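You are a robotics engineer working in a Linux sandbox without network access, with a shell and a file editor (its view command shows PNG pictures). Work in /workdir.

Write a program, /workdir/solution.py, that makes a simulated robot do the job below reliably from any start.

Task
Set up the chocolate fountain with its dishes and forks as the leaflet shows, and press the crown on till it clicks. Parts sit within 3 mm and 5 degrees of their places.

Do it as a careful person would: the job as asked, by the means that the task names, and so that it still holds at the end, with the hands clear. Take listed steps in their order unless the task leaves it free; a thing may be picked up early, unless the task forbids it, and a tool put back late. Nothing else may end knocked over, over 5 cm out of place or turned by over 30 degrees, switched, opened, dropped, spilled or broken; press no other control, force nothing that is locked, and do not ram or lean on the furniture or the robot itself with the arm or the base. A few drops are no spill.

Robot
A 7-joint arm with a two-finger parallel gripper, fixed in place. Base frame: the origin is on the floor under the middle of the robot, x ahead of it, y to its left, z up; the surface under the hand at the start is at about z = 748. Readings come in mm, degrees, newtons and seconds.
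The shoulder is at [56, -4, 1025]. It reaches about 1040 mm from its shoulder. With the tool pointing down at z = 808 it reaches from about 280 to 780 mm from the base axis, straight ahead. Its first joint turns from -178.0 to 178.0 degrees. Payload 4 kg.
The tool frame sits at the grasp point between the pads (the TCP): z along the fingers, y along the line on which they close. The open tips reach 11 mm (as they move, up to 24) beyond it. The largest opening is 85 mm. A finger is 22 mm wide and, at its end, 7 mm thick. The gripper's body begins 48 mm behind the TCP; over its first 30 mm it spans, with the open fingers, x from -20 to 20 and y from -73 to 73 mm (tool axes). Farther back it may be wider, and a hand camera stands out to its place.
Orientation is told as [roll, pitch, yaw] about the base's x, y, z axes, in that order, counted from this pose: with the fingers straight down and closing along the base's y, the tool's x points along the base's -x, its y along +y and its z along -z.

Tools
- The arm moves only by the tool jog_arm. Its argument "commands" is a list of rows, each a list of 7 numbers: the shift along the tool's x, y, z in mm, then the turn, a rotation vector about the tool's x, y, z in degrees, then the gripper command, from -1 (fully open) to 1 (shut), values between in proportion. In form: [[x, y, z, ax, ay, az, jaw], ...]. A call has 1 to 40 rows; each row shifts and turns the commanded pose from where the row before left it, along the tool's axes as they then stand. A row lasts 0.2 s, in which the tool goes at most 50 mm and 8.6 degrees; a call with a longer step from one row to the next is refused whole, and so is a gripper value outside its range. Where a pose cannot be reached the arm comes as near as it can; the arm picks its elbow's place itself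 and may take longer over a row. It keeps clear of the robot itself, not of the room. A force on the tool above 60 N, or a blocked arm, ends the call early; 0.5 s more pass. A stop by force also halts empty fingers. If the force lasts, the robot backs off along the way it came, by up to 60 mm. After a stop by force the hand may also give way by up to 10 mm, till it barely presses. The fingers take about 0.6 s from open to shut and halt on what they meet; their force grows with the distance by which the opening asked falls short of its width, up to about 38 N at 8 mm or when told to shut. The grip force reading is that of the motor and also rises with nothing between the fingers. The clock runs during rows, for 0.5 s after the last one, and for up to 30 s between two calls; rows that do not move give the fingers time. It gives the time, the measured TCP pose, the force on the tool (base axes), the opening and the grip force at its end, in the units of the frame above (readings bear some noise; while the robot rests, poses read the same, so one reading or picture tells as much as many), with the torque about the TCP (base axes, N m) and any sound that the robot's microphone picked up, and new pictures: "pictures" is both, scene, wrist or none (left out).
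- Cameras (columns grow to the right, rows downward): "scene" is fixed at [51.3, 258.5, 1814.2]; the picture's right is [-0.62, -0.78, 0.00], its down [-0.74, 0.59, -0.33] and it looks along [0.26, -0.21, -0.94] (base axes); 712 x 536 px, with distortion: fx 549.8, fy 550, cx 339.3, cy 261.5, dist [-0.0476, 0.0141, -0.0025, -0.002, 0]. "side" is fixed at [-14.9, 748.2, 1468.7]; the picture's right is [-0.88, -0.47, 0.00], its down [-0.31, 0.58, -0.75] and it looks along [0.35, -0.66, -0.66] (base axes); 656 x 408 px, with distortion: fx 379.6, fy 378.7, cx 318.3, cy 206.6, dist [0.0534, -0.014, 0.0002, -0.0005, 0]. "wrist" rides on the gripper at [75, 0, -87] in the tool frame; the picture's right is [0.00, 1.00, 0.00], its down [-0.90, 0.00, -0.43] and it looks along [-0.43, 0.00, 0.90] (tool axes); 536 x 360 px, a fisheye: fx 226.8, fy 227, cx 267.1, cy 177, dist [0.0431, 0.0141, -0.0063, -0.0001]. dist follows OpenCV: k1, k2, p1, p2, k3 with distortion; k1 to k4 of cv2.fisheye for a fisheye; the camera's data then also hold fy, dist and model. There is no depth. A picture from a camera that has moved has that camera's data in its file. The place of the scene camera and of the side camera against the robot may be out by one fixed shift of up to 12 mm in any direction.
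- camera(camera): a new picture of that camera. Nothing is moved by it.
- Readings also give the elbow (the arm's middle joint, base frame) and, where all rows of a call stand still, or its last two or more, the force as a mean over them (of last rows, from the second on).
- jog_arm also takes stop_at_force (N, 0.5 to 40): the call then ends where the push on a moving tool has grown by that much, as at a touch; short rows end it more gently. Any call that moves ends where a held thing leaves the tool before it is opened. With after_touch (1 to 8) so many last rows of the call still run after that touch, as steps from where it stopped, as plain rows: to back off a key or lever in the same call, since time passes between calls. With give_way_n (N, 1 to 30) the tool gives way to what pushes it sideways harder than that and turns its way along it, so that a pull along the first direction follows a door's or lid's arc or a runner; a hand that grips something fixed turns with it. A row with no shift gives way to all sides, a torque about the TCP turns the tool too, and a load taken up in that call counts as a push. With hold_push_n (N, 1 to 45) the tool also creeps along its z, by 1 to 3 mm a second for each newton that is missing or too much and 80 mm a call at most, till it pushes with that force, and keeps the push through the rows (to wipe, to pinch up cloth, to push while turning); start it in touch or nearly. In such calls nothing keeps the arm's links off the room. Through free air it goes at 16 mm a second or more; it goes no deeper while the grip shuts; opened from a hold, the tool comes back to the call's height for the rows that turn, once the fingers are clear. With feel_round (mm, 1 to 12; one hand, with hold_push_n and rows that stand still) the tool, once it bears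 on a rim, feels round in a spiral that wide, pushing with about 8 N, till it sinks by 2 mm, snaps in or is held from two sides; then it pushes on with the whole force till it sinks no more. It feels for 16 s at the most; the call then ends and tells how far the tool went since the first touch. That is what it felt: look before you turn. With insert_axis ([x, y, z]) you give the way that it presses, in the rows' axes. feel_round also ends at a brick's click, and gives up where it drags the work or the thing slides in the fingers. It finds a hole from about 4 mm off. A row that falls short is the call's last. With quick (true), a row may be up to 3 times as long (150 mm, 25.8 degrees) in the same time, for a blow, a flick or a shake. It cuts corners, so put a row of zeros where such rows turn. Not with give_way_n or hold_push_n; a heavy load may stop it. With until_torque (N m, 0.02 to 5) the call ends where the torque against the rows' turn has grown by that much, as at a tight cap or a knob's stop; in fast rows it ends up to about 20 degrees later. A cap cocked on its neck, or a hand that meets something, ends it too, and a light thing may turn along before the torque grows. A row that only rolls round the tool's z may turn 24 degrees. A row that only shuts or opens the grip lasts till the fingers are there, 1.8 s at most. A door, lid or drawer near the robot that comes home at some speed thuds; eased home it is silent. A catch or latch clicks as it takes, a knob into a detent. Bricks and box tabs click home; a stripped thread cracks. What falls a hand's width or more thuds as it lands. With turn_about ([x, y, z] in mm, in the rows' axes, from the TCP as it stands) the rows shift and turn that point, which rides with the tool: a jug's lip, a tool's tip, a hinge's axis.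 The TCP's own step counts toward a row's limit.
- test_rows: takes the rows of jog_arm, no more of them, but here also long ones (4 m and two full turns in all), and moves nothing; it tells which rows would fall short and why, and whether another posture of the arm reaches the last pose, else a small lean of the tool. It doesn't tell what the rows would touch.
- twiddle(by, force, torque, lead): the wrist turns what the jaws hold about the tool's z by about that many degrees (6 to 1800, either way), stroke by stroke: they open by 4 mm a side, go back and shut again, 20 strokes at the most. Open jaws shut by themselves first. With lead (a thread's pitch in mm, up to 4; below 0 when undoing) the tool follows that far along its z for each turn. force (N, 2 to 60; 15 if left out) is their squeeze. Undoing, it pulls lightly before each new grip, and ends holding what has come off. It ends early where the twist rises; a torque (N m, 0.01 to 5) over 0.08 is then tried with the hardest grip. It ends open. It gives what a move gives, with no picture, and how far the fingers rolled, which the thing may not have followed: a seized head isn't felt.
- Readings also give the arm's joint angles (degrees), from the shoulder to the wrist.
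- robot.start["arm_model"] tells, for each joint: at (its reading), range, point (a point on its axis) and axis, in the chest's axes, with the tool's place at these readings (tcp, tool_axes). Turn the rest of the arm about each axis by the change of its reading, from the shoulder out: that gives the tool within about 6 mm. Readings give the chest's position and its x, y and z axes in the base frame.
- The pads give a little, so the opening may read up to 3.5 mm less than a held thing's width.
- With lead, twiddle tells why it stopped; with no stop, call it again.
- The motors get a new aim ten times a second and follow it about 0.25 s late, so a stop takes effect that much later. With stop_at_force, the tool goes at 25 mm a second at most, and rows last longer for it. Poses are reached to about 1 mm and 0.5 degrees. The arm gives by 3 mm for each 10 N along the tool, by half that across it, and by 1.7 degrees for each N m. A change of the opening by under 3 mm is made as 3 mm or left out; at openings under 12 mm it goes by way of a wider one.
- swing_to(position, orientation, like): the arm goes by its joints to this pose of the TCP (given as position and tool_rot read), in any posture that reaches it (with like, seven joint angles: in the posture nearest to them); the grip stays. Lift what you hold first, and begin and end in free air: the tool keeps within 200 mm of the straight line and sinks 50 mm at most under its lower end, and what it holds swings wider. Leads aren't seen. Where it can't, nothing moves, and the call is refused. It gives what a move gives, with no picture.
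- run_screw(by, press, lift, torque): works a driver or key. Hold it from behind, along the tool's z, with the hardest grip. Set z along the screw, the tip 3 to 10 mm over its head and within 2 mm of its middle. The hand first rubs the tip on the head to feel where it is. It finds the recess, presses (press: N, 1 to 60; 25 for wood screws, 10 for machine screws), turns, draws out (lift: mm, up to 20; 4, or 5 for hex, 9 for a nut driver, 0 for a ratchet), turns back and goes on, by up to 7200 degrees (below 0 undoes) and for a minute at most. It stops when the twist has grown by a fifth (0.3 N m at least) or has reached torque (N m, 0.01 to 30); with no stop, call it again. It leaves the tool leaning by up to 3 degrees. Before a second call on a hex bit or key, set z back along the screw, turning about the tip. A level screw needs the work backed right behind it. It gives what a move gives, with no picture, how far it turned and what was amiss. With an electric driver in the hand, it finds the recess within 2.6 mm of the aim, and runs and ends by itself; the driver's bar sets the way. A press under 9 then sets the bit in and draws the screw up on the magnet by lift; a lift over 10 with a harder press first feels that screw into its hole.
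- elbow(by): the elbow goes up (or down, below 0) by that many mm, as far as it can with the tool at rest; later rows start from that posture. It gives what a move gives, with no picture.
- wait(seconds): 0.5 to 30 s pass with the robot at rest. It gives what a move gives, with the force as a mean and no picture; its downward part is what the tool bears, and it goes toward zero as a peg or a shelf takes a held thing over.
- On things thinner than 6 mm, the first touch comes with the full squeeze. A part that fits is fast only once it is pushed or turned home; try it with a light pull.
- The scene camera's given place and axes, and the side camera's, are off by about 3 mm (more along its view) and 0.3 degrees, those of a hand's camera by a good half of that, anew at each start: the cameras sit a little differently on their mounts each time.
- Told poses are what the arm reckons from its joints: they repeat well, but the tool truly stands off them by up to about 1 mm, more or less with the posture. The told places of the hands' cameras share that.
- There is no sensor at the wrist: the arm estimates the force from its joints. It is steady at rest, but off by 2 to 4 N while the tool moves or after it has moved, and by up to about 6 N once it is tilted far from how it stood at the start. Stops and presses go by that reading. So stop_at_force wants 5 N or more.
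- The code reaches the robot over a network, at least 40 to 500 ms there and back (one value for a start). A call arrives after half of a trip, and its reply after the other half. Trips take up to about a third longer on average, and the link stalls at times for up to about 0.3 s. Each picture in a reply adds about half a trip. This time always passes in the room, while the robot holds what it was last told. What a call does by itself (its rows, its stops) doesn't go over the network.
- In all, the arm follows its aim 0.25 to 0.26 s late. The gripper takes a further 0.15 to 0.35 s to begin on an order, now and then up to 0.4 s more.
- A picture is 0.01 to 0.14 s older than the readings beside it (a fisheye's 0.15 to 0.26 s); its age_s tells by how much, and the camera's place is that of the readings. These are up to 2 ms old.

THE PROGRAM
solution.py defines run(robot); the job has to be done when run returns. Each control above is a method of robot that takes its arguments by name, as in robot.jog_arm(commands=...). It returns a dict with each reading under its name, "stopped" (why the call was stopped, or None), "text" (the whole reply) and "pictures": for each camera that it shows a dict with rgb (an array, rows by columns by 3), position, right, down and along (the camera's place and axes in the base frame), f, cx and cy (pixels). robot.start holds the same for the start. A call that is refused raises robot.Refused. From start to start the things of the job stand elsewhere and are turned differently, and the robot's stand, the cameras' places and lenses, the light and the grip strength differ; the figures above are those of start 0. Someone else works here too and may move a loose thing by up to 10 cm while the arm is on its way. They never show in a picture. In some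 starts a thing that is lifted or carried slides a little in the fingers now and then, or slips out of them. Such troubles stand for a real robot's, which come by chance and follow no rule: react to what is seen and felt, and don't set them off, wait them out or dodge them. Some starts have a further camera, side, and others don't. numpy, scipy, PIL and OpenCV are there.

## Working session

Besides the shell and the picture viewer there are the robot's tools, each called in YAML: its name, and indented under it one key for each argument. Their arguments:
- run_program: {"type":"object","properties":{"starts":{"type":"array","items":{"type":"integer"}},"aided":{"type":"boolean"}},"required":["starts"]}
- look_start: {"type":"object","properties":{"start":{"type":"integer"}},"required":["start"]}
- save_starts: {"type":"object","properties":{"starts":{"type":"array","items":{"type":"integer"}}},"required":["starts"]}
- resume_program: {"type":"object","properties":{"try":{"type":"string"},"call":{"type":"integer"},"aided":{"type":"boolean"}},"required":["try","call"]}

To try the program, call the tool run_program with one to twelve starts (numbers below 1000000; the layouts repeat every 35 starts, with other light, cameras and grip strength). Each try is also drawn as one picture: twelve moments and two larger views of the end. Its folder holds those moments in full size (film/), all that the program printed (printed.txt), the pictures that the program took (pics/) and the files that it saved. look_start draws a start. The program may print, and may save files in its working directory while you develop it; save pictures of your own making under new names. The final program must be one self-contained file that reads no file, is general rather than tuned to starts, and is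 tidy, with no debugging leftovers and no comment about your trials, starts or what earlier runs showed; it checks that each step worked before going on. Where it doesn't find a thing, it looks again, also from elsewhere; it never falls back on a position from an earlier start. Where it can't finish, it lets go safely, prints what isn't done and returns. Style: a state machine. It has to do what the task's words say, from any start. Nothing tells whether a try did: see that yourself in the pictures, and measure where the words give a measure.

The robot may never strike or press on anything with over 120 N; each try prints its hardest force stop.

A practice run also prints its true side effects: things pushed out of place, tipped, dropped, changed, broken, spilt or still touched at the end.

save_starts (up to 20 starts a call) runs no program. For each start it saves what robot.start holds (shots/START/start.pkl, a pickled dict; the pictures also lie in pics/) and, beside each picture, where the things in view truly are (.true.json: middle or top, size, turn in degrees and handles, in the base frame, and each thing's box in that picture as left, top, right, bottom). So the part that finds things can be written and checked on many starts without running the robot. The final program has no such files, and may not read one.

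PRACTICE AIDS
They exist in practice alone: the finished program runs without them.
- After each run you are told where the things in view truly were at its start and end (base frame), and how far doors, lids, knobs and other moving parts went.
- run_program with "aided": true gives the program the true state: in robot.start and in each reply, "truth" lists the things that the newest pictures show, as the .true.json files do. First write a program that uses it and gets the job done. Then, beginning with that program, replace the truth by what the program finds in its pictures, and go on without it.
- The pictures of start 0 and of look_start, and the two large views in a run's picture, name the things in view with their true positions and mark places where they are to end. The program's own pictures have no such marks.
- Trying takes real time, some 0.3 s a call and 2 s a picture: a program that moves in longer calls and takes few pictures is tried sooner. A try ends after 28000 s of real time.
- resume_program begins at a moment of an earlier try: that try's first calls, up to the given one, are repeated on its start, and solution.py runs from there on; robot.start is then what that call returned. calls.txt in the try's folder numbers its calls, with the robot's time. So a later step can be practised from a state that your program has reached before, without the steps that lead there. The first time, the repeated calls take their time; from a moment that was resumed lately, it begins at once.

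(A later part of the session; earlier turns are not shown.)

```bash
cd /workdir && cat src/p4_plan.py src/p0_head.py
```

```text
# ---------------------------------------------------------------- what is where

class Table:
    """What is known of the things on the table."""

    # Boxes that the hand stays out of: beyond the table's ends, where chairs stand, and round the leaflet.
    KEEP_OUT = (((-135, 530, -50), (900, 900, 250)), ((-135, -900, -50), (900, -530, 250)),
                ((200, -260, 0), (600, 260, 240)))

    def __init__(self):
        self.frame = None  # the tray's pose as first seen, in which KEEP_OUT is given
        self.tray = None
        self.loose = {}    # part: its pose where it was last seen
        self.placed = {}   # part: its pose in the tray's frame
        self.stands = {}   # part: the pose of the tube or peg that it came on
        self.spots = {}    # part: a flat place where it was seen standing
        self.misses = []   # (part, pose) for each close look that did not show the part

    def note(self, part, pose):
        self.loose[part] = pose
        if pose.tilt < 1 and not self.over_tray(pose.origin, part.shape.radius):
            if part.stand:
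                self.stands[part] = pose
            else:
                self.spots.setdefault(part, pose.origin)

    def over_tray(self, point, margin=0.0):
        x, y, _ = self.tray.local(point)
        low, high = TRAY.CORNERS.min(0) - margin, TRAY.CORNERS.max(0) + margin
        return low[0] < x < high[0] and low[1] < y < high[1]

    def seat(self, part):
        """Where the part is to end; a part that goes onto another is centred on that one."""
        place = np.array(part.seat, float)
        carrier = PART_NAMED.get(part.centred_on)
        if carrier in self.placed:
            place[:2] = self.placed[carrier].world([0, 0, carrier.shape.height])[:2]
        return Pose(self.tray.world(place))

    def assembled(self, without=None):
        return [(part.shape, self.tray.carrying(pose)) for part, pose in self.placed.items() if part is not without]

    def solids(self, without=None):
        return ([(shape, self.tray.carrying(Pose(place))) for shape, place in TRAY.members if shape is not TRAY.RECESS]
                + self.assembled(without) + [(part.stand, pose) for part, pose in self.stands.items()]
                + [(part.shape, pose) for part, pose in self.loose.items() if part is not without])

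    def clearance(self, points, without=None):
        """How near the points come to any known thing."""
        low, high, nearest = points.min(0), points.max(0), float(RoundShape.MARGIN)
        for shape, pose in self.solids(without):
            middle = pose.world(shape.middle)
            if np.linalg.norm(middle - np.clip(middle, low, high)) < np.hypot(shape.radius, shape.height / 2) + nearest:
                nearest = min(nearest, shape.distance(pose.local(points)))
        local = self.frame.local(points)
        return min(nearest, *(np.linalg.norm(local - np.clip(local, *box), axis=1).min() for box in self.KEEP_OUT))

    def possible(self, part, pose):
        """Whether the part could be lying there: over the table, on something, and not inside another thing."""
        lowest = pose.world(part.shape.hull)[:, 2].min() - TABLE_Z
        middle = pose.world(part.shape.middle)
        x, y, _ = self.frame.local(middle)
        if abs(y) > 520 or x < -265 or (x > 135 and abs(y) < 240):
            return False
        least = 4 if self.over_tray(middle, -part.shape.radius) and not part.shape.slender else -6
        if not least < lowest < (205 if self.over_tray(middle) else 22):
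            return False
        for shape, other in self.solids(part):
            if shape is part.stand or other.tilt > 45 or pose.tilt > 45 or lowest > 30:
                continue
            if flat_distance(middle, other.world(shape.middle)) < 0.65 * (shape.radius + part.shape.radius):
                return False
        return True

    def credit(self, part, pose):
        """From 0 to 1: how credible the pose is, which is less where the part has been looked for in vain."""
        doubts = sum(missed is part and np.linalg.norm(where.origin - pose.origin) < 15 for missed, where in self.misses)
        return self.possible(part, pose) * 0.8 ** doubts


# ---------------------------------------------------------------- planning

@dataclass
class Plan:
    """How a part is taken, and the pose in which it is set down for a new grip, unless it goes to its seat."""
    lean: float
    spin: float
    opening: float
    rest: Pose = None


def tool_for(pose, spin, hold):
    """The tool's pose when the held part is in `pose`, with the hand turned by `spin` about the part's axis."""
    turn = pose.turn @ rotation([0, 0, spin]) @ hold.turn.T
    return Pose(pose.origin - turn @ hold.origin, turn)


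def way_up(tool):
    """Upward, but along the pads' faces."""
    closing = tool.turn[:, 1]
    return unit(UP - closing * closing[2])


class Planner:
    """Chooses poses of the hand that the arm reaches and that keep clear of the things."""

    SPINS = np.arange(-180, 180, 7.5)
    VIEW_CHANGES = sorted(product(range(0, 200, 20), (0, -10, 10, -20, 20, -35, 30), (0, -30, 30, -60, 60)),
                          key=lambda change: change[0] + 0.5 * abs(change[1]) + abs(change[2]))

    def __init__(self, model, table):
        self.model, self.table = model, table

    def awkwardness(self, tool):
        _, lean, roll = hand_angles(tool.turn)
        twist = self.model.twist(tool)
        if abs(twist) > 150 or abs(roll) > 35 or abs(lean) > 68:
            return np.inf
        return (twist / 70) ** 2 + (roll / 20) ** 2 + (max(abs(lean) - 35, 0) / 15) ** 2

    def tightness(self, part, tool, opening, floor, rise):
        """The cost of going down to the tool's pose with the fingers at this opening, and up again."""
        up = way_up(tool)
        opened, shut = (tool.world(hand_points(width)) for width in (opening, part.grip_width))
        if min(opened[:, 2].min(), shut[:, 2].min()) < floor + 0.5:
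            return np.inf
        room = self.table.clearance(np.vstack([shut] + [opened + up * step for step in (0, 12, 25, 45, 70, 100)]), part)
        if room < 1.5 or not self.model.reaches(tool, tool.shifted(up * rise)):
            return np.inf
        return (max(14 - room, 0) / 5) ** 2

    @staticmethod
    def cheapest(options, extra_cost):
        """The (cost, option) that is cheapest once its extra cost, which is slow to reckon, is added."""
        best = (np.inf, None)
        for cost, option in sorted(options, key=lambda item: item[0]):
            if cost >= best[0]:
                break
            best = min(best, (cost + extra_cost(option), option), key=lambda item: item[0])
        return best

    def release_opening(self, part):
        return part.grip_width + 10

    def placing(self, part, hold, rest=None):
        """The cost of putting the part, so held, on its seat or down in the rest pose, and the hand's spin for it."""
        target = rest or self.table.seat(part)
        floor = TABLE_Z + TRAY.TOP if rest is None else rest.world(part.shape.hull)[:, 2].min() - 1
        rise = max(part.entry - part.seat[2] + 20, 70) if rest is None else 70
        return self.cheapest(
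            [(self.awkwardness(tool_for(target, spin, hold)), spin) for spin in self.SPINS],
            lambda spin: self.tightness(part, tool_for(target, spin, hold), self.release_opening(part), floor, rise))

    def rests(self, part, lying):
        """Poses of the part at the free spots, upright or on its side."""
        shape, poses = part.shape, []
        for owner, spot in self.table.spots.items():
            if not lying and owner.shape.radius >= shape.radius:
                poses.append(Pose(spot))
            elif lying and owner.shape.radius >= 60:
                bearing = self.model.bearing(spot)
                poses += [shape.resting(spot - 35 * heading(bearing), spot[2], 90, bearing + turn) for turn in (-90, 90)]
        return [pose for pose in poses
                if self.table.clearance(pose.world(np.vstack([shape.hull, shape.middle])), part) > 12]

    def best_rest(self, part, hold, lying):
        """The cost, the spin and the pose for setting the part down, so held, where it can be gripped anew."""
        ways, next_hold = [(np.inf, None, None)], part.hold(55 if lying else part.leans[0])
        for rest in self.rests(part, lying):
            cost, spin = self.placing(part, hold, rest)
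            if cost < min(way[0] for way in ways):
                ways.append((cost + self.placing(part, next_hold, rest)[0], spin, rest))
        return min(ways, key=lambda way: way[0])

    def delivery(self, part, lean):
        """The cost of going on with the part held at this lean, and the pose in which it is set down, if any."""
        best, least, most = part.leans
        hold, ways = part.hold(lean), [(np.inf, None)]
        if least <= lean <= most:
            ways.append((((lean - best) / 15) ** 2 + self.placing(part, hold)[0], None))
        tilt = self.table.loose[part].tilt
        for lying, detour, helps in ((False, 12, tilt > 1 and not part.stand), (True, 40, tilt > 45 and part.shape.tips)):
            if helps and min(way[0] for way in ways) > detour:
                cost, _, rest = self.best_rest(part, hold, lying)
                ways.append((detour + cost, rest))
        return min(ways, key=lambda way: way[0])

    def taking(self, part, avoided):
        """The best plan for the part where it lies, unlike those to be avoided; None if there is none."""
        pose, deliveries, options = self.table.loose[part], {}, []
        floor = pose.world(part.shape.hull)[:, 2].min() - 1
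        most = 65 if pose.tilt < 45 else 120
        for lean, spin in product(range(-most, most + 1, 5), self.SPINS):
            cost = self.awkwardness(tool_for(pose, spin, part.hold(lean))) + min(((lean - part.leans[0]) / 15) ** 2, 12)
            cost += sum(6 for plan in avoided if abs(wrapped(plan.spin - spin)) < 20)
            options += [(cost + (8 - margin) / 3, Plan(lean, spin, min(part.grip_width + 2 * margin, 85)))
                        for margin in (8, 4.5)]

        def extra_cost(plan):
            tool = tool_for(pose, plan.spin, part.hold(plan.lean))
            cost = self.tightness(part, tool, plan.opening, floor, 110)
            if cost == np.inf:
                return cost
            if plan.lean not in deliveries:
                deliveries[plan.lean] = self.delivery(part, plan.lean)
            onward, plan.rest = deliveries[plan.lean]
            return cost + onward - min(((plan.lean - part.leans[0]) / 15) ** 2, 12)

        return self.cheapest(options, extra_cost)[1]

    def viewpoint(self, target, distance, side=0.0, twist=0.0, lean=15.0):
        """A tool pose that has the target near the picture's middle, `side` degrees to its right."""
        hand = hand_points(85)
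        sight = unit(np.array([-0.36, np.tan(np.radians(side)), 0.93]))
        for farther, tilted, turned in self.VIEW_CHANGES:
            turn = hand_axes(self.model.bearing(target) + twist + turned, lean + tilted)
            tool = Pose(target - turn @ ((distance + farther) * sight + CAMERA_IN_TOOL), turn)
            points = tool.world(hand)
            if points[:, 2].min() > TABLE_Z + 75 and self.table.clearance(points) > 20 and self.model.wrist_bent(tool):
                return tool
        return None

    def raised(self, pose, height):
        """The pose taken up to the height, and toward the middle of the arm's reach if need be."""
        if height <= pose.origin[2]:
            return pose
        inward = np.sign(500 - self.model.radius(pose.origin)) * heading(self.model.bearing(pose.origin))
        choices = (pose.at_height(height).shifted(step * inward) for step in range(0, 200, 15))
        return next((choice for choice in choices if self.model.reaches(choice)), pose.at_height(height))

    def route(self, start, end, points, lowest, easy):
        """The way up and round the column, and the way down to the end.

        The points (tool frame) go clear of things and above `lowest`; an easy way also keeps the wrist bent.
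        """
        for height in min(start.origin[2], end.origin[2]) + np.arange(0, 330, 15):
            first, last = self.raised(start, height), self.raised(end, height)
            arc = [first, *self.model.arc(first, last)]
            swept = np.vstack([pose.world(points) for pose in arc])
            if swept[:, 2].min() < lowest or self.table.clearance(swept) < 18:
                continue
            if not easy or height > TABLE_Z + 300 or all(self.model.wrist_bent(pose) for pose in arc[::2]):
                break
        up, down = ([self.raised(pose, level) for level in np.arange(pose.origin[2], height, 39)] for pose in (start, end))
        return up[1:] + arc, down[::-1]
"""Sets up the chocolate fountain with its dishes and forks, and presses the crown on.

All parts are round, so each is described by a profile and has a pose made of the middle of its
foot and its axis. Poses are found by fitting the profiles to the edges in wrist pictures.
Lengths are in mm, angles in degrees, forces in N, places in the robot's base frame.
"""
import copy
from dataclasses import dataclass, field
from enum import Enum, auto
from itertools import product

import cv2
import numpy as np
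from scipy.spatial.transform import Rotation

UP = np.array([0.0, 0.0, 1.0])
TABLE_Z = 748.0
MAT_THICKNESS = 12.0


# ---------------------------------------------------------------- geometry

def unit(v):
    return v / (np.linalg.norm(v, axis=-1, keepdims=True) + 1e-12)


def rotation(vector):
    """Rotation matrix of a rotation vector in degrees."""
    return cv2.Rodrigues(np.radians(np.asarray(vector, float)))[0]


def rotation_vector(matrix):
    return Rotation.from_matrix(matrix).as_rotvec(degrees=True)


def heading(angle):
    return np.array([np.cos(np.radians(angle)), np.sin(np.radians(angle)), 0.0])


def flat_distance(a, b):
    return np.linalg.norm((a - b)[:2])


def azimuth(v):
    return np.degrees(np.arctan2(v[1], v[0]))


def wrapped(angle):
    return (angle + 180.0) % 360.0 - 180.0


def angle_between(a, b):
    return np.degrees(np.arccos(np.clip(np.dot(a, b), -1.0, 1.0)))


def across(axis):
    """Two unit vectors at right angles to the axis and to each other."""
    first = unit(np.cross(axis, [0.0, 1.0, 0.0] if abs(axis[1]) < 0.8 else UP))
    return first, np.cross(axis, first)


@dataclass
class Pose:
    origin: np.ndarray
    turn: np.ndarray = field(default_factory=lambda: np.eye(3))

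    @classmethod
    def along(cls, origin, axis):
        return cls(origin, np.column_stack([*across(axis), axis]))

    @property
    def axis(self):
        return self.turn[:, 2]

    @property
    def tilt(self):
        return angle_between(self.axis, UP)

    def world(self, points):
        return self.origin + np.asarray(points, float) @ self.turn.T

    def local(self, points):
        return (points - self.origin) @ self.turn

    def carrying(self, inner):
        return Pose(self.world(inner.origin), self.turn @ inner.turn)

    def relative(self, outer):
        return Pose(self.local(outer.origin), self.turn.T @ outer.turn)

    def shifted(self, shift):
        return Pose(self.origin + shift, self.turn)

    def at_height(self, z):
        return self.shifted((z - self.origin[2]) * UP)

    def moved(self, twist, pivot):
        """Shifted by twist[:3] and turned about the pivot by twist[3:]."""
        turn = rotation(twist[3:])
        return Pose(pivot + twist[:3] + turn @ (self.origin - pivot), turn @ self.turn)


FLIP = np.diag([1.0, -1.0, -1.0])
TOOL_AT_ZERO = np.diag([-1.0, 1.0, -1.0])
CAMERA_IN_TOOL = np.array([75.0, 0.0, -87.0])


def hand_axes(facing, lean, roll=0.0):
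    """Tool axes with the camera on the side `facing` and the fingertips leaning that way."""
    return rotation([0, 0, facing]) @ rotation([roll, 0, 0]) @ rotation([0, -lean, 0]) @ FLIP


def hand_angles(axes):
    """The facing, lean and roll that give these tool axes."""
    facing, lean = np.arctan2(axes[0, 1], -axes[1, 1]), np.arctan2(axes[2, 0], -axes[2, 2])
    return np.degrees([facing, lean, -np.arcsin(np.clip(axes[2, 1], -1, 1))])


def fingertip_reach(opening):
    """How far the fingertips stand beyond the TCP; they swing forward as they shut."""
    return np.sqrt(57.15 ** 2 - (opening / 2 - 5) ** 2) - 32.1
```

```bash
cd /workdir && cat src/p3_vision.py
```

```text
# ---------------------------------------------------------------- seeing

class View:
    """A wrist picture with its camera, its edges and a mask of where the room shows in it."""

    DIRECTIONS = 12

    def __init__(self, picture, tool, opening, mount):
        self.tool, self.opening = tool, opening
        left, _, right = np.linalg.svd(np.array([picture["right"], picture["down"], picture["along"]]).T)
        self.told = Pose(np.array(picture["position"], float), left @ right)
        self.focal = np.array([picture["f"], picture.get("fy", picture["f"])])
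        self.centre = np.array([picture["cx"], picture["cy"]])
        self.distortion = np.array(picture["dist"], float)
        self.rgb = cv2.GaussianBlur(picture["rgb"].astype(np.float32), (0, 0), 0.7)
        self.size = np.array(self.rgb.shape[1::-1])
        red, green, blue = np.moveaxis(self.rgb / 255, 2, 0)
        channels = np.dstack([(red + green + blue) / 3, red - green, blue - (red + green) / 2])
        gain = 0.5 / np.sqrt(cv2.GaussianBlur(channels[..., 0], (0, 0), 5)[..., None] + 0.03)
        self.slope_x = gain * cv2.Scharr(channels, -1, 1, 0, scale=1 / 32)
        self.slope_y = gain * cv2.Scharr(channels, -1, 0, 1, scale=1 / 32)
        self.hsv = cv2.cvtColor(self.rgb / 255, cv2.COLOR_RGB2HSV)
        self.edge_maps, self.tint_maps = None, {}
        self.remount(mount)

    def remount(self, mount):
        """Corrects the camera's told place by the mount's shift and turn, and masks the hand."""
        self.camera = self.told.carrying(Pose(mount[:3], rotation(mount[3:])))
        self.mask = np.zeros(self.rgb.shape[:2], np.uint8)
        cv2.circle(self.mask, self.centre.astype(int).tolist(), int(self.size[0] * 0.47), 1, -1)
        self.mask[:3] = self.mask[-3:] = 0
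        for block in hand_blocks(self.opening):
            self.cover(self.tool.world((block[:, None] + block).reshape(-1, 3) / 2))

    def cover(self, points):
        """Masks a convex thing that stands in the way."""
        outline = cv2.convexHull(self.project(points).round().astype(np.int32))
        cv2.fillConvexPoly(self.mask, outline, 0)
        cv2.polylines(self.mask, [outline], True, 0, 2)

    def behind(self, solids):
        """This view with the solids masked, for looking at what lies round them."""
        view = copy.copy(self)
        view.mask, view.edge_maps, view.tint_maps = self.mask.copy(), None, {}
        for shape, pose in solids:
            view.cover(pose.world(shape.hull))
        return view

    def project(self, points, camera=None):
        local = (camera or self.camera).local(points)
        off_axis = np.hypot(local[..., 0], local[..., 1]) + 1e-9
        angle = np.minimum(np.arctan2(off_axis, local[..., 2]), 1.6)
        scale = angle * np.polyval([*self.distortion[::-1], 1], angle * angle) / off_axis
        return local[..., :2] * scale[..., None] * self.focal + self.centre

    def point_at_height(self, pixel, z):
        flat = (pixel - self.centre) / self.focal
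        radius = np.linalg.norm(flat) + 1e-9
        angles = np.linspace(0, 1.5, 200)
        angle = np.interp(radius, angles * np.polyval([*self.distortion[::-1], 1], angles ** 2), angles)
        ray = self.camera.turn @ [*(flat / radius * np.sin(angle)), np.cos(angle)]
        return self.camera.origin + ray * (z - self.camera.origin[2]) / min(ray[2], -0.05)

    def cells(self, pixels):
        cells = np.clip(np.rint(pixels).astype(int), 0, self.size - 1)
        return cells[..., 1], cells[..., 0]

    def shows(self, pixels):
        return self.mask[self.cells(pixels)] > 0

    def outline(self, shape, pose):
        """Points of the shape's edges, with their pixels, their normals in the picture and weights."""
        points, directions, weights = shape.contours(pose.local(self.camera.origin))
        points, directions = pose.world(points), directions @ pose.turn.T
        pixels = self.project(points)
        along = self.project(points + 0.1 * directions) - pixels
        weights = weights * np.linalg.norm(np.cross(directions, unit(points - self.camera.origin)), axis=1)
        return points, pixels, unit(along[:, ::-1] * [1, -1]), weights

    @staticmethod
    def plainness(contrast):
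        contrast = np.maximum(contrast - 0.003, 0)
        return contrast / (contrast + 0.012)

    def edges_across(self, pixels, normals, reach):
        """Offsets along the normals, and for each pixel how plain an edge lies at each offset."""
        offsets = np.arange(-reach, reach + 0.01, 0.25)
        spots = (pixels[:, None] + normals[:, None] * offsets[:, None]).astype(np.float32)
        dx, dy = (cv2.remap(slope, spots, None, cv2.INTER_CUBIC) for slope in (self.slope_x, self.slope_y))
        nx, ny = normals[:, 0, None, None], normals[:, 1, None, None]
        step, skew = np.linalg.norm(dx * nx + dy * ny, axis=2), np.linalg.norm(dy * nx - dx * ny, axis=2)
        peak = (step >= np.roll(step, 1, 1)) & (step > np.roll(step, -1, 1)) & self.shows(spots)
        peak[:, [0, -1]] = False
        return offsets, peak * self.plainness(step - 1.3 * skew)

    def tinted(self, tint):
        if tint not in self.tint_maps:
            self.tint_maps[tint] = np.where(self.mask > 0, tint.likeness(self.hsv), 0.6)
        return self.tint_maps[tint]

    def nearby_edges(self):
        """For each direction of the normal, a map of how plain an edge lies within two pixels."""
        if self.edge_maps is None:
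            xx, yy = (self.slope_x ** 2).sum(2), (self.slope_y ** 2).sum(2)
            xy = (self.slope_x * self.slope_y).sum(2)
            angle, contrast = np.arctan2(2 * xy, xx - yy) / 2, np.sqrt(np.hypot(xx - yy, 2 * xy))
            rows, columns = np.indices(angle.shape, np.float32)
            ahead, behind = (cv2.remap(contrast, columns + sign * np.cos(angle), rows + sign * np.sin(angle),
                                       cv2.INTER_LINEAR) for sign in (1, -1))
            edges = self.plainness(contrast) * (contrast >= np.maximum(ahead, behind)) * self.mask
            maps = []
            for direction in np.arange(self.DIRECTIONS) * np.pi / self.DIRECTIONS:
                aligned = edges * np.clip(6 * np.abs(np.cos(angle - direction)) - 5, 0, 1).astype(np.float32)
                near = np.maximum(cv2.dilate(aligned, np.ones((3, 3))), 0.6 * cv2.dilate(aligned, np.ones((5, 5))))
                maps.append(np.where(self.mask > 0, near, UNSEEN))
            self.edge_maps = np.array(maps, np.float32)
        return self.edge_maps


UNSEEN = 0.25
RANDOM = np.random.default_rng(0)


def edge_rates(view, points, pixels, normals, pivot, freedom):
    """How many pixels each edge moves along its normal for each row of `freedom`."""
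    shifts = freedom[:, None, :3] + np.cross(np.radians(freedom[:, None, 3:]), points - pivot)
    return ((view.project(points + 0.01 * shifts) - pixels) * normals).sum(2).T * 100


def blurred(edges, width):
    """Spreads each edge over about `width` pixels to either side."""
    spread = edges.copy()
    for shift in range(1, int(9 * width)):
        weight = np.exp(-0.5 * (shift / 4 / width) ** 2)
        spread[:, shift:] = np.maximum(spread[:, shift:], weight * edges[:, :-shift])
        spread[:, :-shift] = np.maximum(spread[:, :-shift], weight * edges[:, shift:])
    return spread


def agreement(shape, pose, views):
    """The share of the shape's edges that the views confirm, from 0 to 1."""
    scores = []
    for view in views:
        points, pixels, normals, weights = view.outline(shape, pose)
        offsets, edges = view.edges_across(pixels, normals, 2.5)
        tolerance = np.maximum(0.8, 0.55 * view.focal[0] / np.linalg.norm(points - view.camera.origin, axis=1))
        found = (edges * np.exp(-0.5 * (offsets / tolerance[:, None]) ** 2)).max(1)
        shown = view.shows(pixels)
        weights = np.where(shown, weights, 0.15 * weights)
        scores.append((weights @ np.where(shown, found, UNSEEN), weights.sum()))
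    return float(np.divide(*np.sum(scores, 0)))


def fit(shape, pose, views, freedom, pivot=None):
    """The pose near the given one at which the shape's edges lie best on those of the views.

    Each row of `freedom` is a shift and a turn by which the pose is likely to be off.
    """
    local_pivot = shape.middle if pivot is None else pivot
    total = np.zeros(len(freedom))
    for spread, width in ((1.0, 1.3), (0.5, 0.9), (0.2, 0.6)):
        pivot = pose.world(local_pivot)
        tables = []
        for view in views:
            points, pixels, normals, weights = view.outline(shape, pose)
            offsets, edges = view.edges_across(pixels, normals, 12)
            edges = np.where(view.shows(pixels)[:, None], blurred(edges, width), 0)
            tables.append((edge_rates(view, points, pixels, normals, pivot, freedom), edges * weights[:, None],
                           weights * view.shows(pixels)))
        rates, edges, weights = (np.concatenate(column) for column in zip(*tables))
        best, cloud = np.zeros(len(freedom)), spread * np.eye(len(freedom))
        for count in (900, 300, 300, 200):
            trials = best + RANDOM.normal(size=(count, len(freedom))) @ cloud
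            trials[0] = best
            cells = np.clip(np.rint((trials @ rates.T - offsets[0]) * 4).astype(int), 0, len(offsets) - 1)
            scores = edges[np.arange(len(edges)), cells].sum(1) / (weights.sum() + 1e-9)
            scores -= 0.006 * ((total + trials) ** 2).sum(1)
            elite = trials[np.argsort(-scores)[:16]]
            best, cloud = elite[0], 0.8 * np.linalg.cholesky(np.cov(elite.T) + 1e-6 * np.eye(len(freedom))).T
        total += best
        pose = pose.moved(best @ freedom, pivot)
    for _ in range(2):
        pivot = pose.world(local_pivot)
        matches = [(view, *matched_edges(view, shape, pose)) for view in views]
        rates = np.vstack([edge_rates(view, *match[:3], pivot, freedom) for view, *match in matches])
        step = weighted_step(rates, *(np.concatenate([match[i] for match in matches]) for i in (4, 5)), total)
        total += step
        pose = pose.moved(step @ freedom, pivot)
    return pose


def matched_edges(view, shape, pose):
    """The shape's edge points, their pixels and normals, how far off the picture's edges lie, and weights."""
    points, pixels, normals, _ = view.outline(shape, pose)
    offsets, edges = view.edges_across(pixels, normals, 2.5)
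    edges = edges / (1 + (offsets / 0.7) ** 2)
    return points, pixels, normals, offsets[edges.argmax(1)], edges.max(1) * view.shows(pixels)


def weighted_step(rates, misses, weights, so_far):
    """A least-squares step that is drawn toward undoing `so_far`, all in units of the likely error."""
    weighted = rates.T * weights
    return np.linalg.solve(weighted @ rates + np.eye(len(so_far)), weighted @ misses - so_far)


def loose(pose, shift, tilt):
    """Freedom to shift in every direction and to tilt the axis."""
    return np.vstack([shift * np.eye(3, 6), tilt * np.hstack([np.zeros((2, 3)), pose.turn[:, :2].T])])


def level(shift, rise, turn=0.0):
    """Freedom of a thing that stands upright."""
    return np.diag([shift, shift, rise, 0, 0, turn])[[0, 1, 2, 5] if turn else [0, 1, 2]]


TILE, TILE_STEP = 45.0, 3.0
TILE_SHIFTS = np.stack(np.meshgrid(*[np.arange(-21, 21.1, TILE_STEP)] * 2), -1).reshape(-1, 2)


def edge_scores(shape, pose, view):
    """How well the shape's edges are confirmed for each shift within a tile."""
    points, _, normals, weights = (column[::shape.thinning] for column in view.outline(shape, pose))
    bins = np.rint(np.arctan2(normals[:, 1], normals[:, 0]) / np.pi * view.DIRECTIONS).astype(int)
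    return view.nearby_edges()[(bins % view.DIRECTIONS, *view.cells(slid(view, points)))] @ weights / weights.sum()


def colouring(part, pose, view, locate):
    """From 0.2 to 1: how much the picture has the part's colours where they should be."""
    found, total = 0.01, 0.01
    for tint, points, normals in part.patches:
        facing = (unit(pose.local(view.camera.origin) - points) * normals).sum(1)
        shown = facing > 0.05
        found = found + view.tinted(tint)[view.cells(locate(view, pose.world(points[shown])))] @ facing[shown]
        total += facing[shown].sum()
    return np.clip(1.4 * found / total, 0.2, 1)


def ribbing(pose, view):
    """From 0.7 to 1.4: how much more plainly the auger's flights show than any pattern beside them."""
    axis = pose.world(np.outer(np.linspace(10, 112, 40), UP))
    aside = unit(np.cross(pose.axis, axis - view.camera.origin))
    along = unit(view.project(axis + pose.axis) - view.project(axis))
    pixels = view.project(axis + np.multiply.outer([-5, -2.5, 2.5, 5, -16, -13, 13, 16], aside))
    dx, dy = view.slope_x[view.cells(pixels)], view.slope_y[view.cells(pixels)]
    changes = np.linalg.norm([dx[:4] * along[:, :1] + dy[:4] * along[:, 1:], np.hypot(dx[4:], dy[4:])], axis=-1)
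    inside, beside = np.where(view.shows(pixels).reshape(changes.shape), view.plainness(changes), 0.3).mean((1, 2))
    return np.clip(inside / (beside + 1e-9), 0.7, 1.4)


def likeness(part, pose, views):
    """How sure it is that the part is in this pose, from its edges and its looks."""
    colours = np.mean([colouring(part, pose, view, View.project) for view in views])
    pattern = max(ribbing(pose, view) for view in views) if part.shape is AUGER else 1
    return agreement(part.outline(pose), pose, views) * colours * pattern


def best_shift(pose, scores):
    return scores.max(), pose.shifted([*TILE_SHIFTS[scores.argmax()], 0])


def slid(view, points):
    """Pixels of the points for each shift within a tile."""
    pixels = view.project(points)
    rates = (view.project(points + np.eye(3)[:2, None]) - pixels).reshape(2, -1)
    return pixels + (TILE_SHIFTS @ rates).reshape(len(TILE_SHIFTS), len(points), 2)


def tiles(centre, reach):
    steps = np.arange(-np.ceil(reach / TILE - 0.5), reach / TILE + 0.5) * TILE
    return [centre + [x, y, 0] for x in steps for y in steps if np.hypot(x, y) < reach + 0.6 * TILE]


def distinct(shape, guesses, count):
    """The best few of the scored poses that differ from each other."""
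    chosen = []
    for _, pose in sorted(guesses, key=lambda guess: -guess[0]):
        twins = [other for other in chosen if np.linalg.norm(pose.world(shape.middle) - other.world(shape.middle)) < 14]
        if len(twins) < 5 and all(np.abs(pose.turn - other.turn).max() > 0.12 or abs(pose.origin[2] - other.origin[2]) > 5
                                  for other in twins):
            chosen.append(pose)
            if len(chosen) == count:
                break
    return chosen


def clearest(views, point, count):
    """The views that show the point best."""
    def drawback(view):
        pixel = view.project(point)
        hidden = 1 - view.shows(pixel + 18 * circle(1, 0, 8)[0][:, :2]).mean()
        return np.linalg.norm(point - view.camera.origin) + 0.8 * np.linalg.norm(pixel - view.centre) + 600 * hidden

    return sorted(views, key=drawback)[:count]


def standing(part):
    """(support, tilt, direction) of a part that stands on the table or a mat, or leans over a mat's edge."""
    stances = [(TABLE_Z, 0, 0), (TABLE_Z + MAT_THICKNESS + 1, 0, 0)]
    if part.resting_tilt:
        stances += [(TABLE_Z, part.resting_tilt, direction) for direction in range(0, 360, 45)]
    return stances


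def fallen(part):
    """(support, tilt, direction) of a part that has fallen over."""
    slender = part.shape.slender
    stances = [] if slender else [(TABLE_Z + 7, 180, 0)]
    if part.shape.tips:
        stances += [(TABLE_Z + 7, 88, direction) for direction in range(0, 360, 8 if slender else 20)]
    return stances


def grounded(part, pose):
    """The pose at the very height of the table, a mat or a fork's tube, if the part stands or lies flat on one."""
    supports, height = (0, MAT_THICKNESS), pose.origin[2] - TABLE_Z
    if part.stand and abs(pose.tilt - 90) < 3:
        height = pose.world(part.grip_band[1] * UP)[2] - part.shape.radius - TABLE_Z
    elif pose.tilt >= 1:
        return pose
    elif part.shape is FORK:
        supports = (MAT_THICKNESS + 3,)
    return next((pose.shifted((support - height) * UP) for support in supports if abs(height - support) < 4.5), pose)


def measure(part, guess, views):
    """Fits the part near the guess, upright if it is nearly so; gives how sure that is, and the pose."""
    shape = part.outline(guess)
    pose = fit(shape, guess, views, loose(guess, 3, 6 if shape.height < 50 else 2.5))
    score = likeness(part, pose, views)
    if pose.tilt < 8:
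        upright = fit(shape, Pose(pose.world(shape.middle) - shape.middle), views, level(1, 1.5))
        upright_score = likeness(part, upright, views)
        if upright_score > score - 0.04:
            return upright_score, upright
    return score, pose


def scan_parts(parts, views, places, stances):
    """Scored guesses for parts of one shape, over a tile round each place."""
    shape, guesses = parts[0].shape, {part: [] for part in parts}
    for place in places:
        near = clearest(views, place + shape.middle, 2)
        for stance in stances:
            pose = shape.resting(place, *stance)
            edges = [edge_scores(parts[0].outline(pose), pose, view) for view in near]
            for part in parts:
                scores = np.mean([edge * colouring(part, pose, view, slid) for edge, view in zip(edges, near)], 0)
                guesses[part].append(best_shift(pose, scores * (1.06 if pose.tilt < 1 else 1)))
    return guesses


def pick_out(part, guesses, views, credit):
    """The score and pose of the best of the guesses; credit(part, pose) tells from 0 to 1 how credible a pose is."""
    ranked = sorted(guesses, key=lambda guess: -guess[0])[:200]
    ranked = [(score * credit(part, pose), pose) for score, pose in ranked]
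    results = [(0, None)]
    for guess in distinct(part.shape, [guess for guess in ranked if guess[0] > 0], 8):
        near = clearest(views, guess.world(part.shape.middle), 3)
        score, pose = measure(part, guess, near)
        shown = max(view.shows(view.outline(part.shape, pose)[1]).mean() for view in near)
        results.append((score * min(shown / 0.7, 1) * credit(part, pose), pose))
    return max(results, key=lambda result: result[0])


class Imprint:
    """The edges of a part just as they show once it is gripped, to tell later whether it has slid."""

    def __init__(self, shape, pose, view):
        eye = pose.local(view.camera.origin)
        points, directions, weights = shape.contours(eye)
        _, pixels, normals, _ = view.outline(shape, pose)
        offsets, edges = view.edges_across(pixels, normals, 3.5)
        edges = edges * np.exp(-0.5 * (offsets / 2.5) ** 2)
        sideways = unit(np.cross(directions, points - eye))
        rates = ((view.project(pose.world(points + 0.1 * sideways)) - pixels) * normals).sum(1) * 10
        points = points + sideways * (offsets[edges.argmax(1)] / rates)[:, None]
        plain = edges.max(1) > 0.1
        self.edges = points[plain], directions[plain], (weights * edges.max(1))[plain]

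    def contours(self, eye):
        return self.edges


def fit_held(part, shape, hold, view, slide, shift, swing):
    """Fits a gripped part, which can only slide along its axis, shift along the pads and swing between them."""
    pose, closing = view.tool.carrying(hold), view.tool.turn[:, 1]
    sideways, none = np.cross(pose.axis, closing), np.zeros(3)
    freedom = np.block([[slide * pose.axis, none], [shift * sideways, none], [0.2 * closing, none],
                        [none, swing * closing], [none, 0.2 * swing * sideways]])
    pose = fit(shape, pose, [view], freedom, part.grip_band[1] * UP)
    return agreement(shape, pose, [view]), view.tool.relative(pose)


def measure_held(part, imprint, hold, view):
    """The part's pose in the tool frame, allowing that it has slid or swung between the pads.

    A slender part shows few edges, so it takes much better evidence to believe that it has swung.
    """
    pivot, slender = part.grip_band[1] * UP, part.shape.slender

    def merit(result):
        score, pose = result
        slid = np.linalg.norm(pose.world(pivot) - hold.world(pivot))
        return score - 0.003 * slid - 0.006 * min(angle_between(pose.axis, hold.axis), 10)

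    def moved(swings, shift, swing):
        guesses = [hold.moved(np.r_[-slide * hold.axis, 0, turn, 0], hold.world(pivot))
                   for slide in (-5, 0, 5, 10, 16) for turn in swings]
        return max((fit_held(part, imprint, guess, view, 2.5, shift, swing) for guess in guesses), key=merit)

    best = fit_held(part, imprint, hold, view, 0.4, 0.3, 0.2 if slender else 0.7)
    if slender:
        slid = moved([0], 0.4, 0.1)
        best = slid if merit(slid) > best[0] + 0.05 else best
    swung = moved([0, -7, 7, -18, 18], 1.75, 3.5)
    return swung if merit(swung) > best[0] + (0.25 if slender else 0.06) else best


def drum_spots(view):
    """Where on the table the larger patches of the fountain base's dark red lie."""
    hue, saturation, value = np.moveaxis(view.hsv, 2, 0)
    red = (np.abs(wrapped(hue - 345)) < 20) & (saturation > 0.45) & (value > 0.08) & (view.mask > 0)
    _, _, stats, middles = cv2.connectedComponentsWithStats(red.astype(np.uint8))
    largest = [i for i in 1 + np.argsort(-stats[1:, cv2.CC_STAT_AREA])[:2] if stats[i, cv2.CC_STAT_AREA] > 150]
    return [view.point_at_height(middles[i], TABLE_Z + 50) - 50 * UP for i in largest]


def search_tray(views, places, yaws):
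    poses = [Pose(place, rotation([0, 0, yaw])) for place in places for yaw in yaws]
    guesses = [best_shift(pose, sum(edge_scores(TRAY, pose, view) for view in views)) for pose in poses]
    fits = [fit(TRAY, guess, views, level(3, 2, 1.5)) for guess in distinct(TRAY, guesses, 3)]
    return max([(agreement(TRAY, pose, views), pose) for pose in fits] + [(0, None)], key=lambda result: result[0])


def calibrate(views, trays):
    """The tray's pose and the camera mount's error, from views that each have the tray fitted."""
    tray_freedom, mount_freedom = level(5, 0.5, 2), np.array([2, 2, 4, 0.2, 0.2, 0.2])
    start, state = Pose(np.array([*trays[0].origin[:2], TABLE_Z]), trays[0].turn), np.zeros(10)

    def unpack(state):
        return start.moved(state[:4] @ tray_freedom, start.origin), state[4:] * mount_freedom

    def misses(state):
        tray, mount = unpack(state)
        return np.concatenate([
            ((targets - view.project(tray.world(points), view.told.carrying(Pose(mount[:3], rotation(mount[3:])))))
             * normals).sum(1) for view, points, targets, normals, _ in matches])

    for _ in range(3):
        matches = []
        for view, tray in zip(views, trays):
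            points, pixels, normals, offsets, weights = matched_edges(view, TRAY, tray)
            matches.append((view, tray.local(points), pixels + offsets[:, None] * normals, normals, weights))
        for _ in range(2):
            miss = misses(state)
            rates = np.column_stack([(miss - misses(state + nudge)) * 100 for nudge in np.eye(10) / 100])
            state = state + weighted_step(rates, miss, 0.3 * np.concatenate([match[4] for match in matches]), state)
        tray, mount = unpack(state)
        trays = [tray] * len(views)
        for view in views:
            view.remount(mount)
    return tray, mount
```

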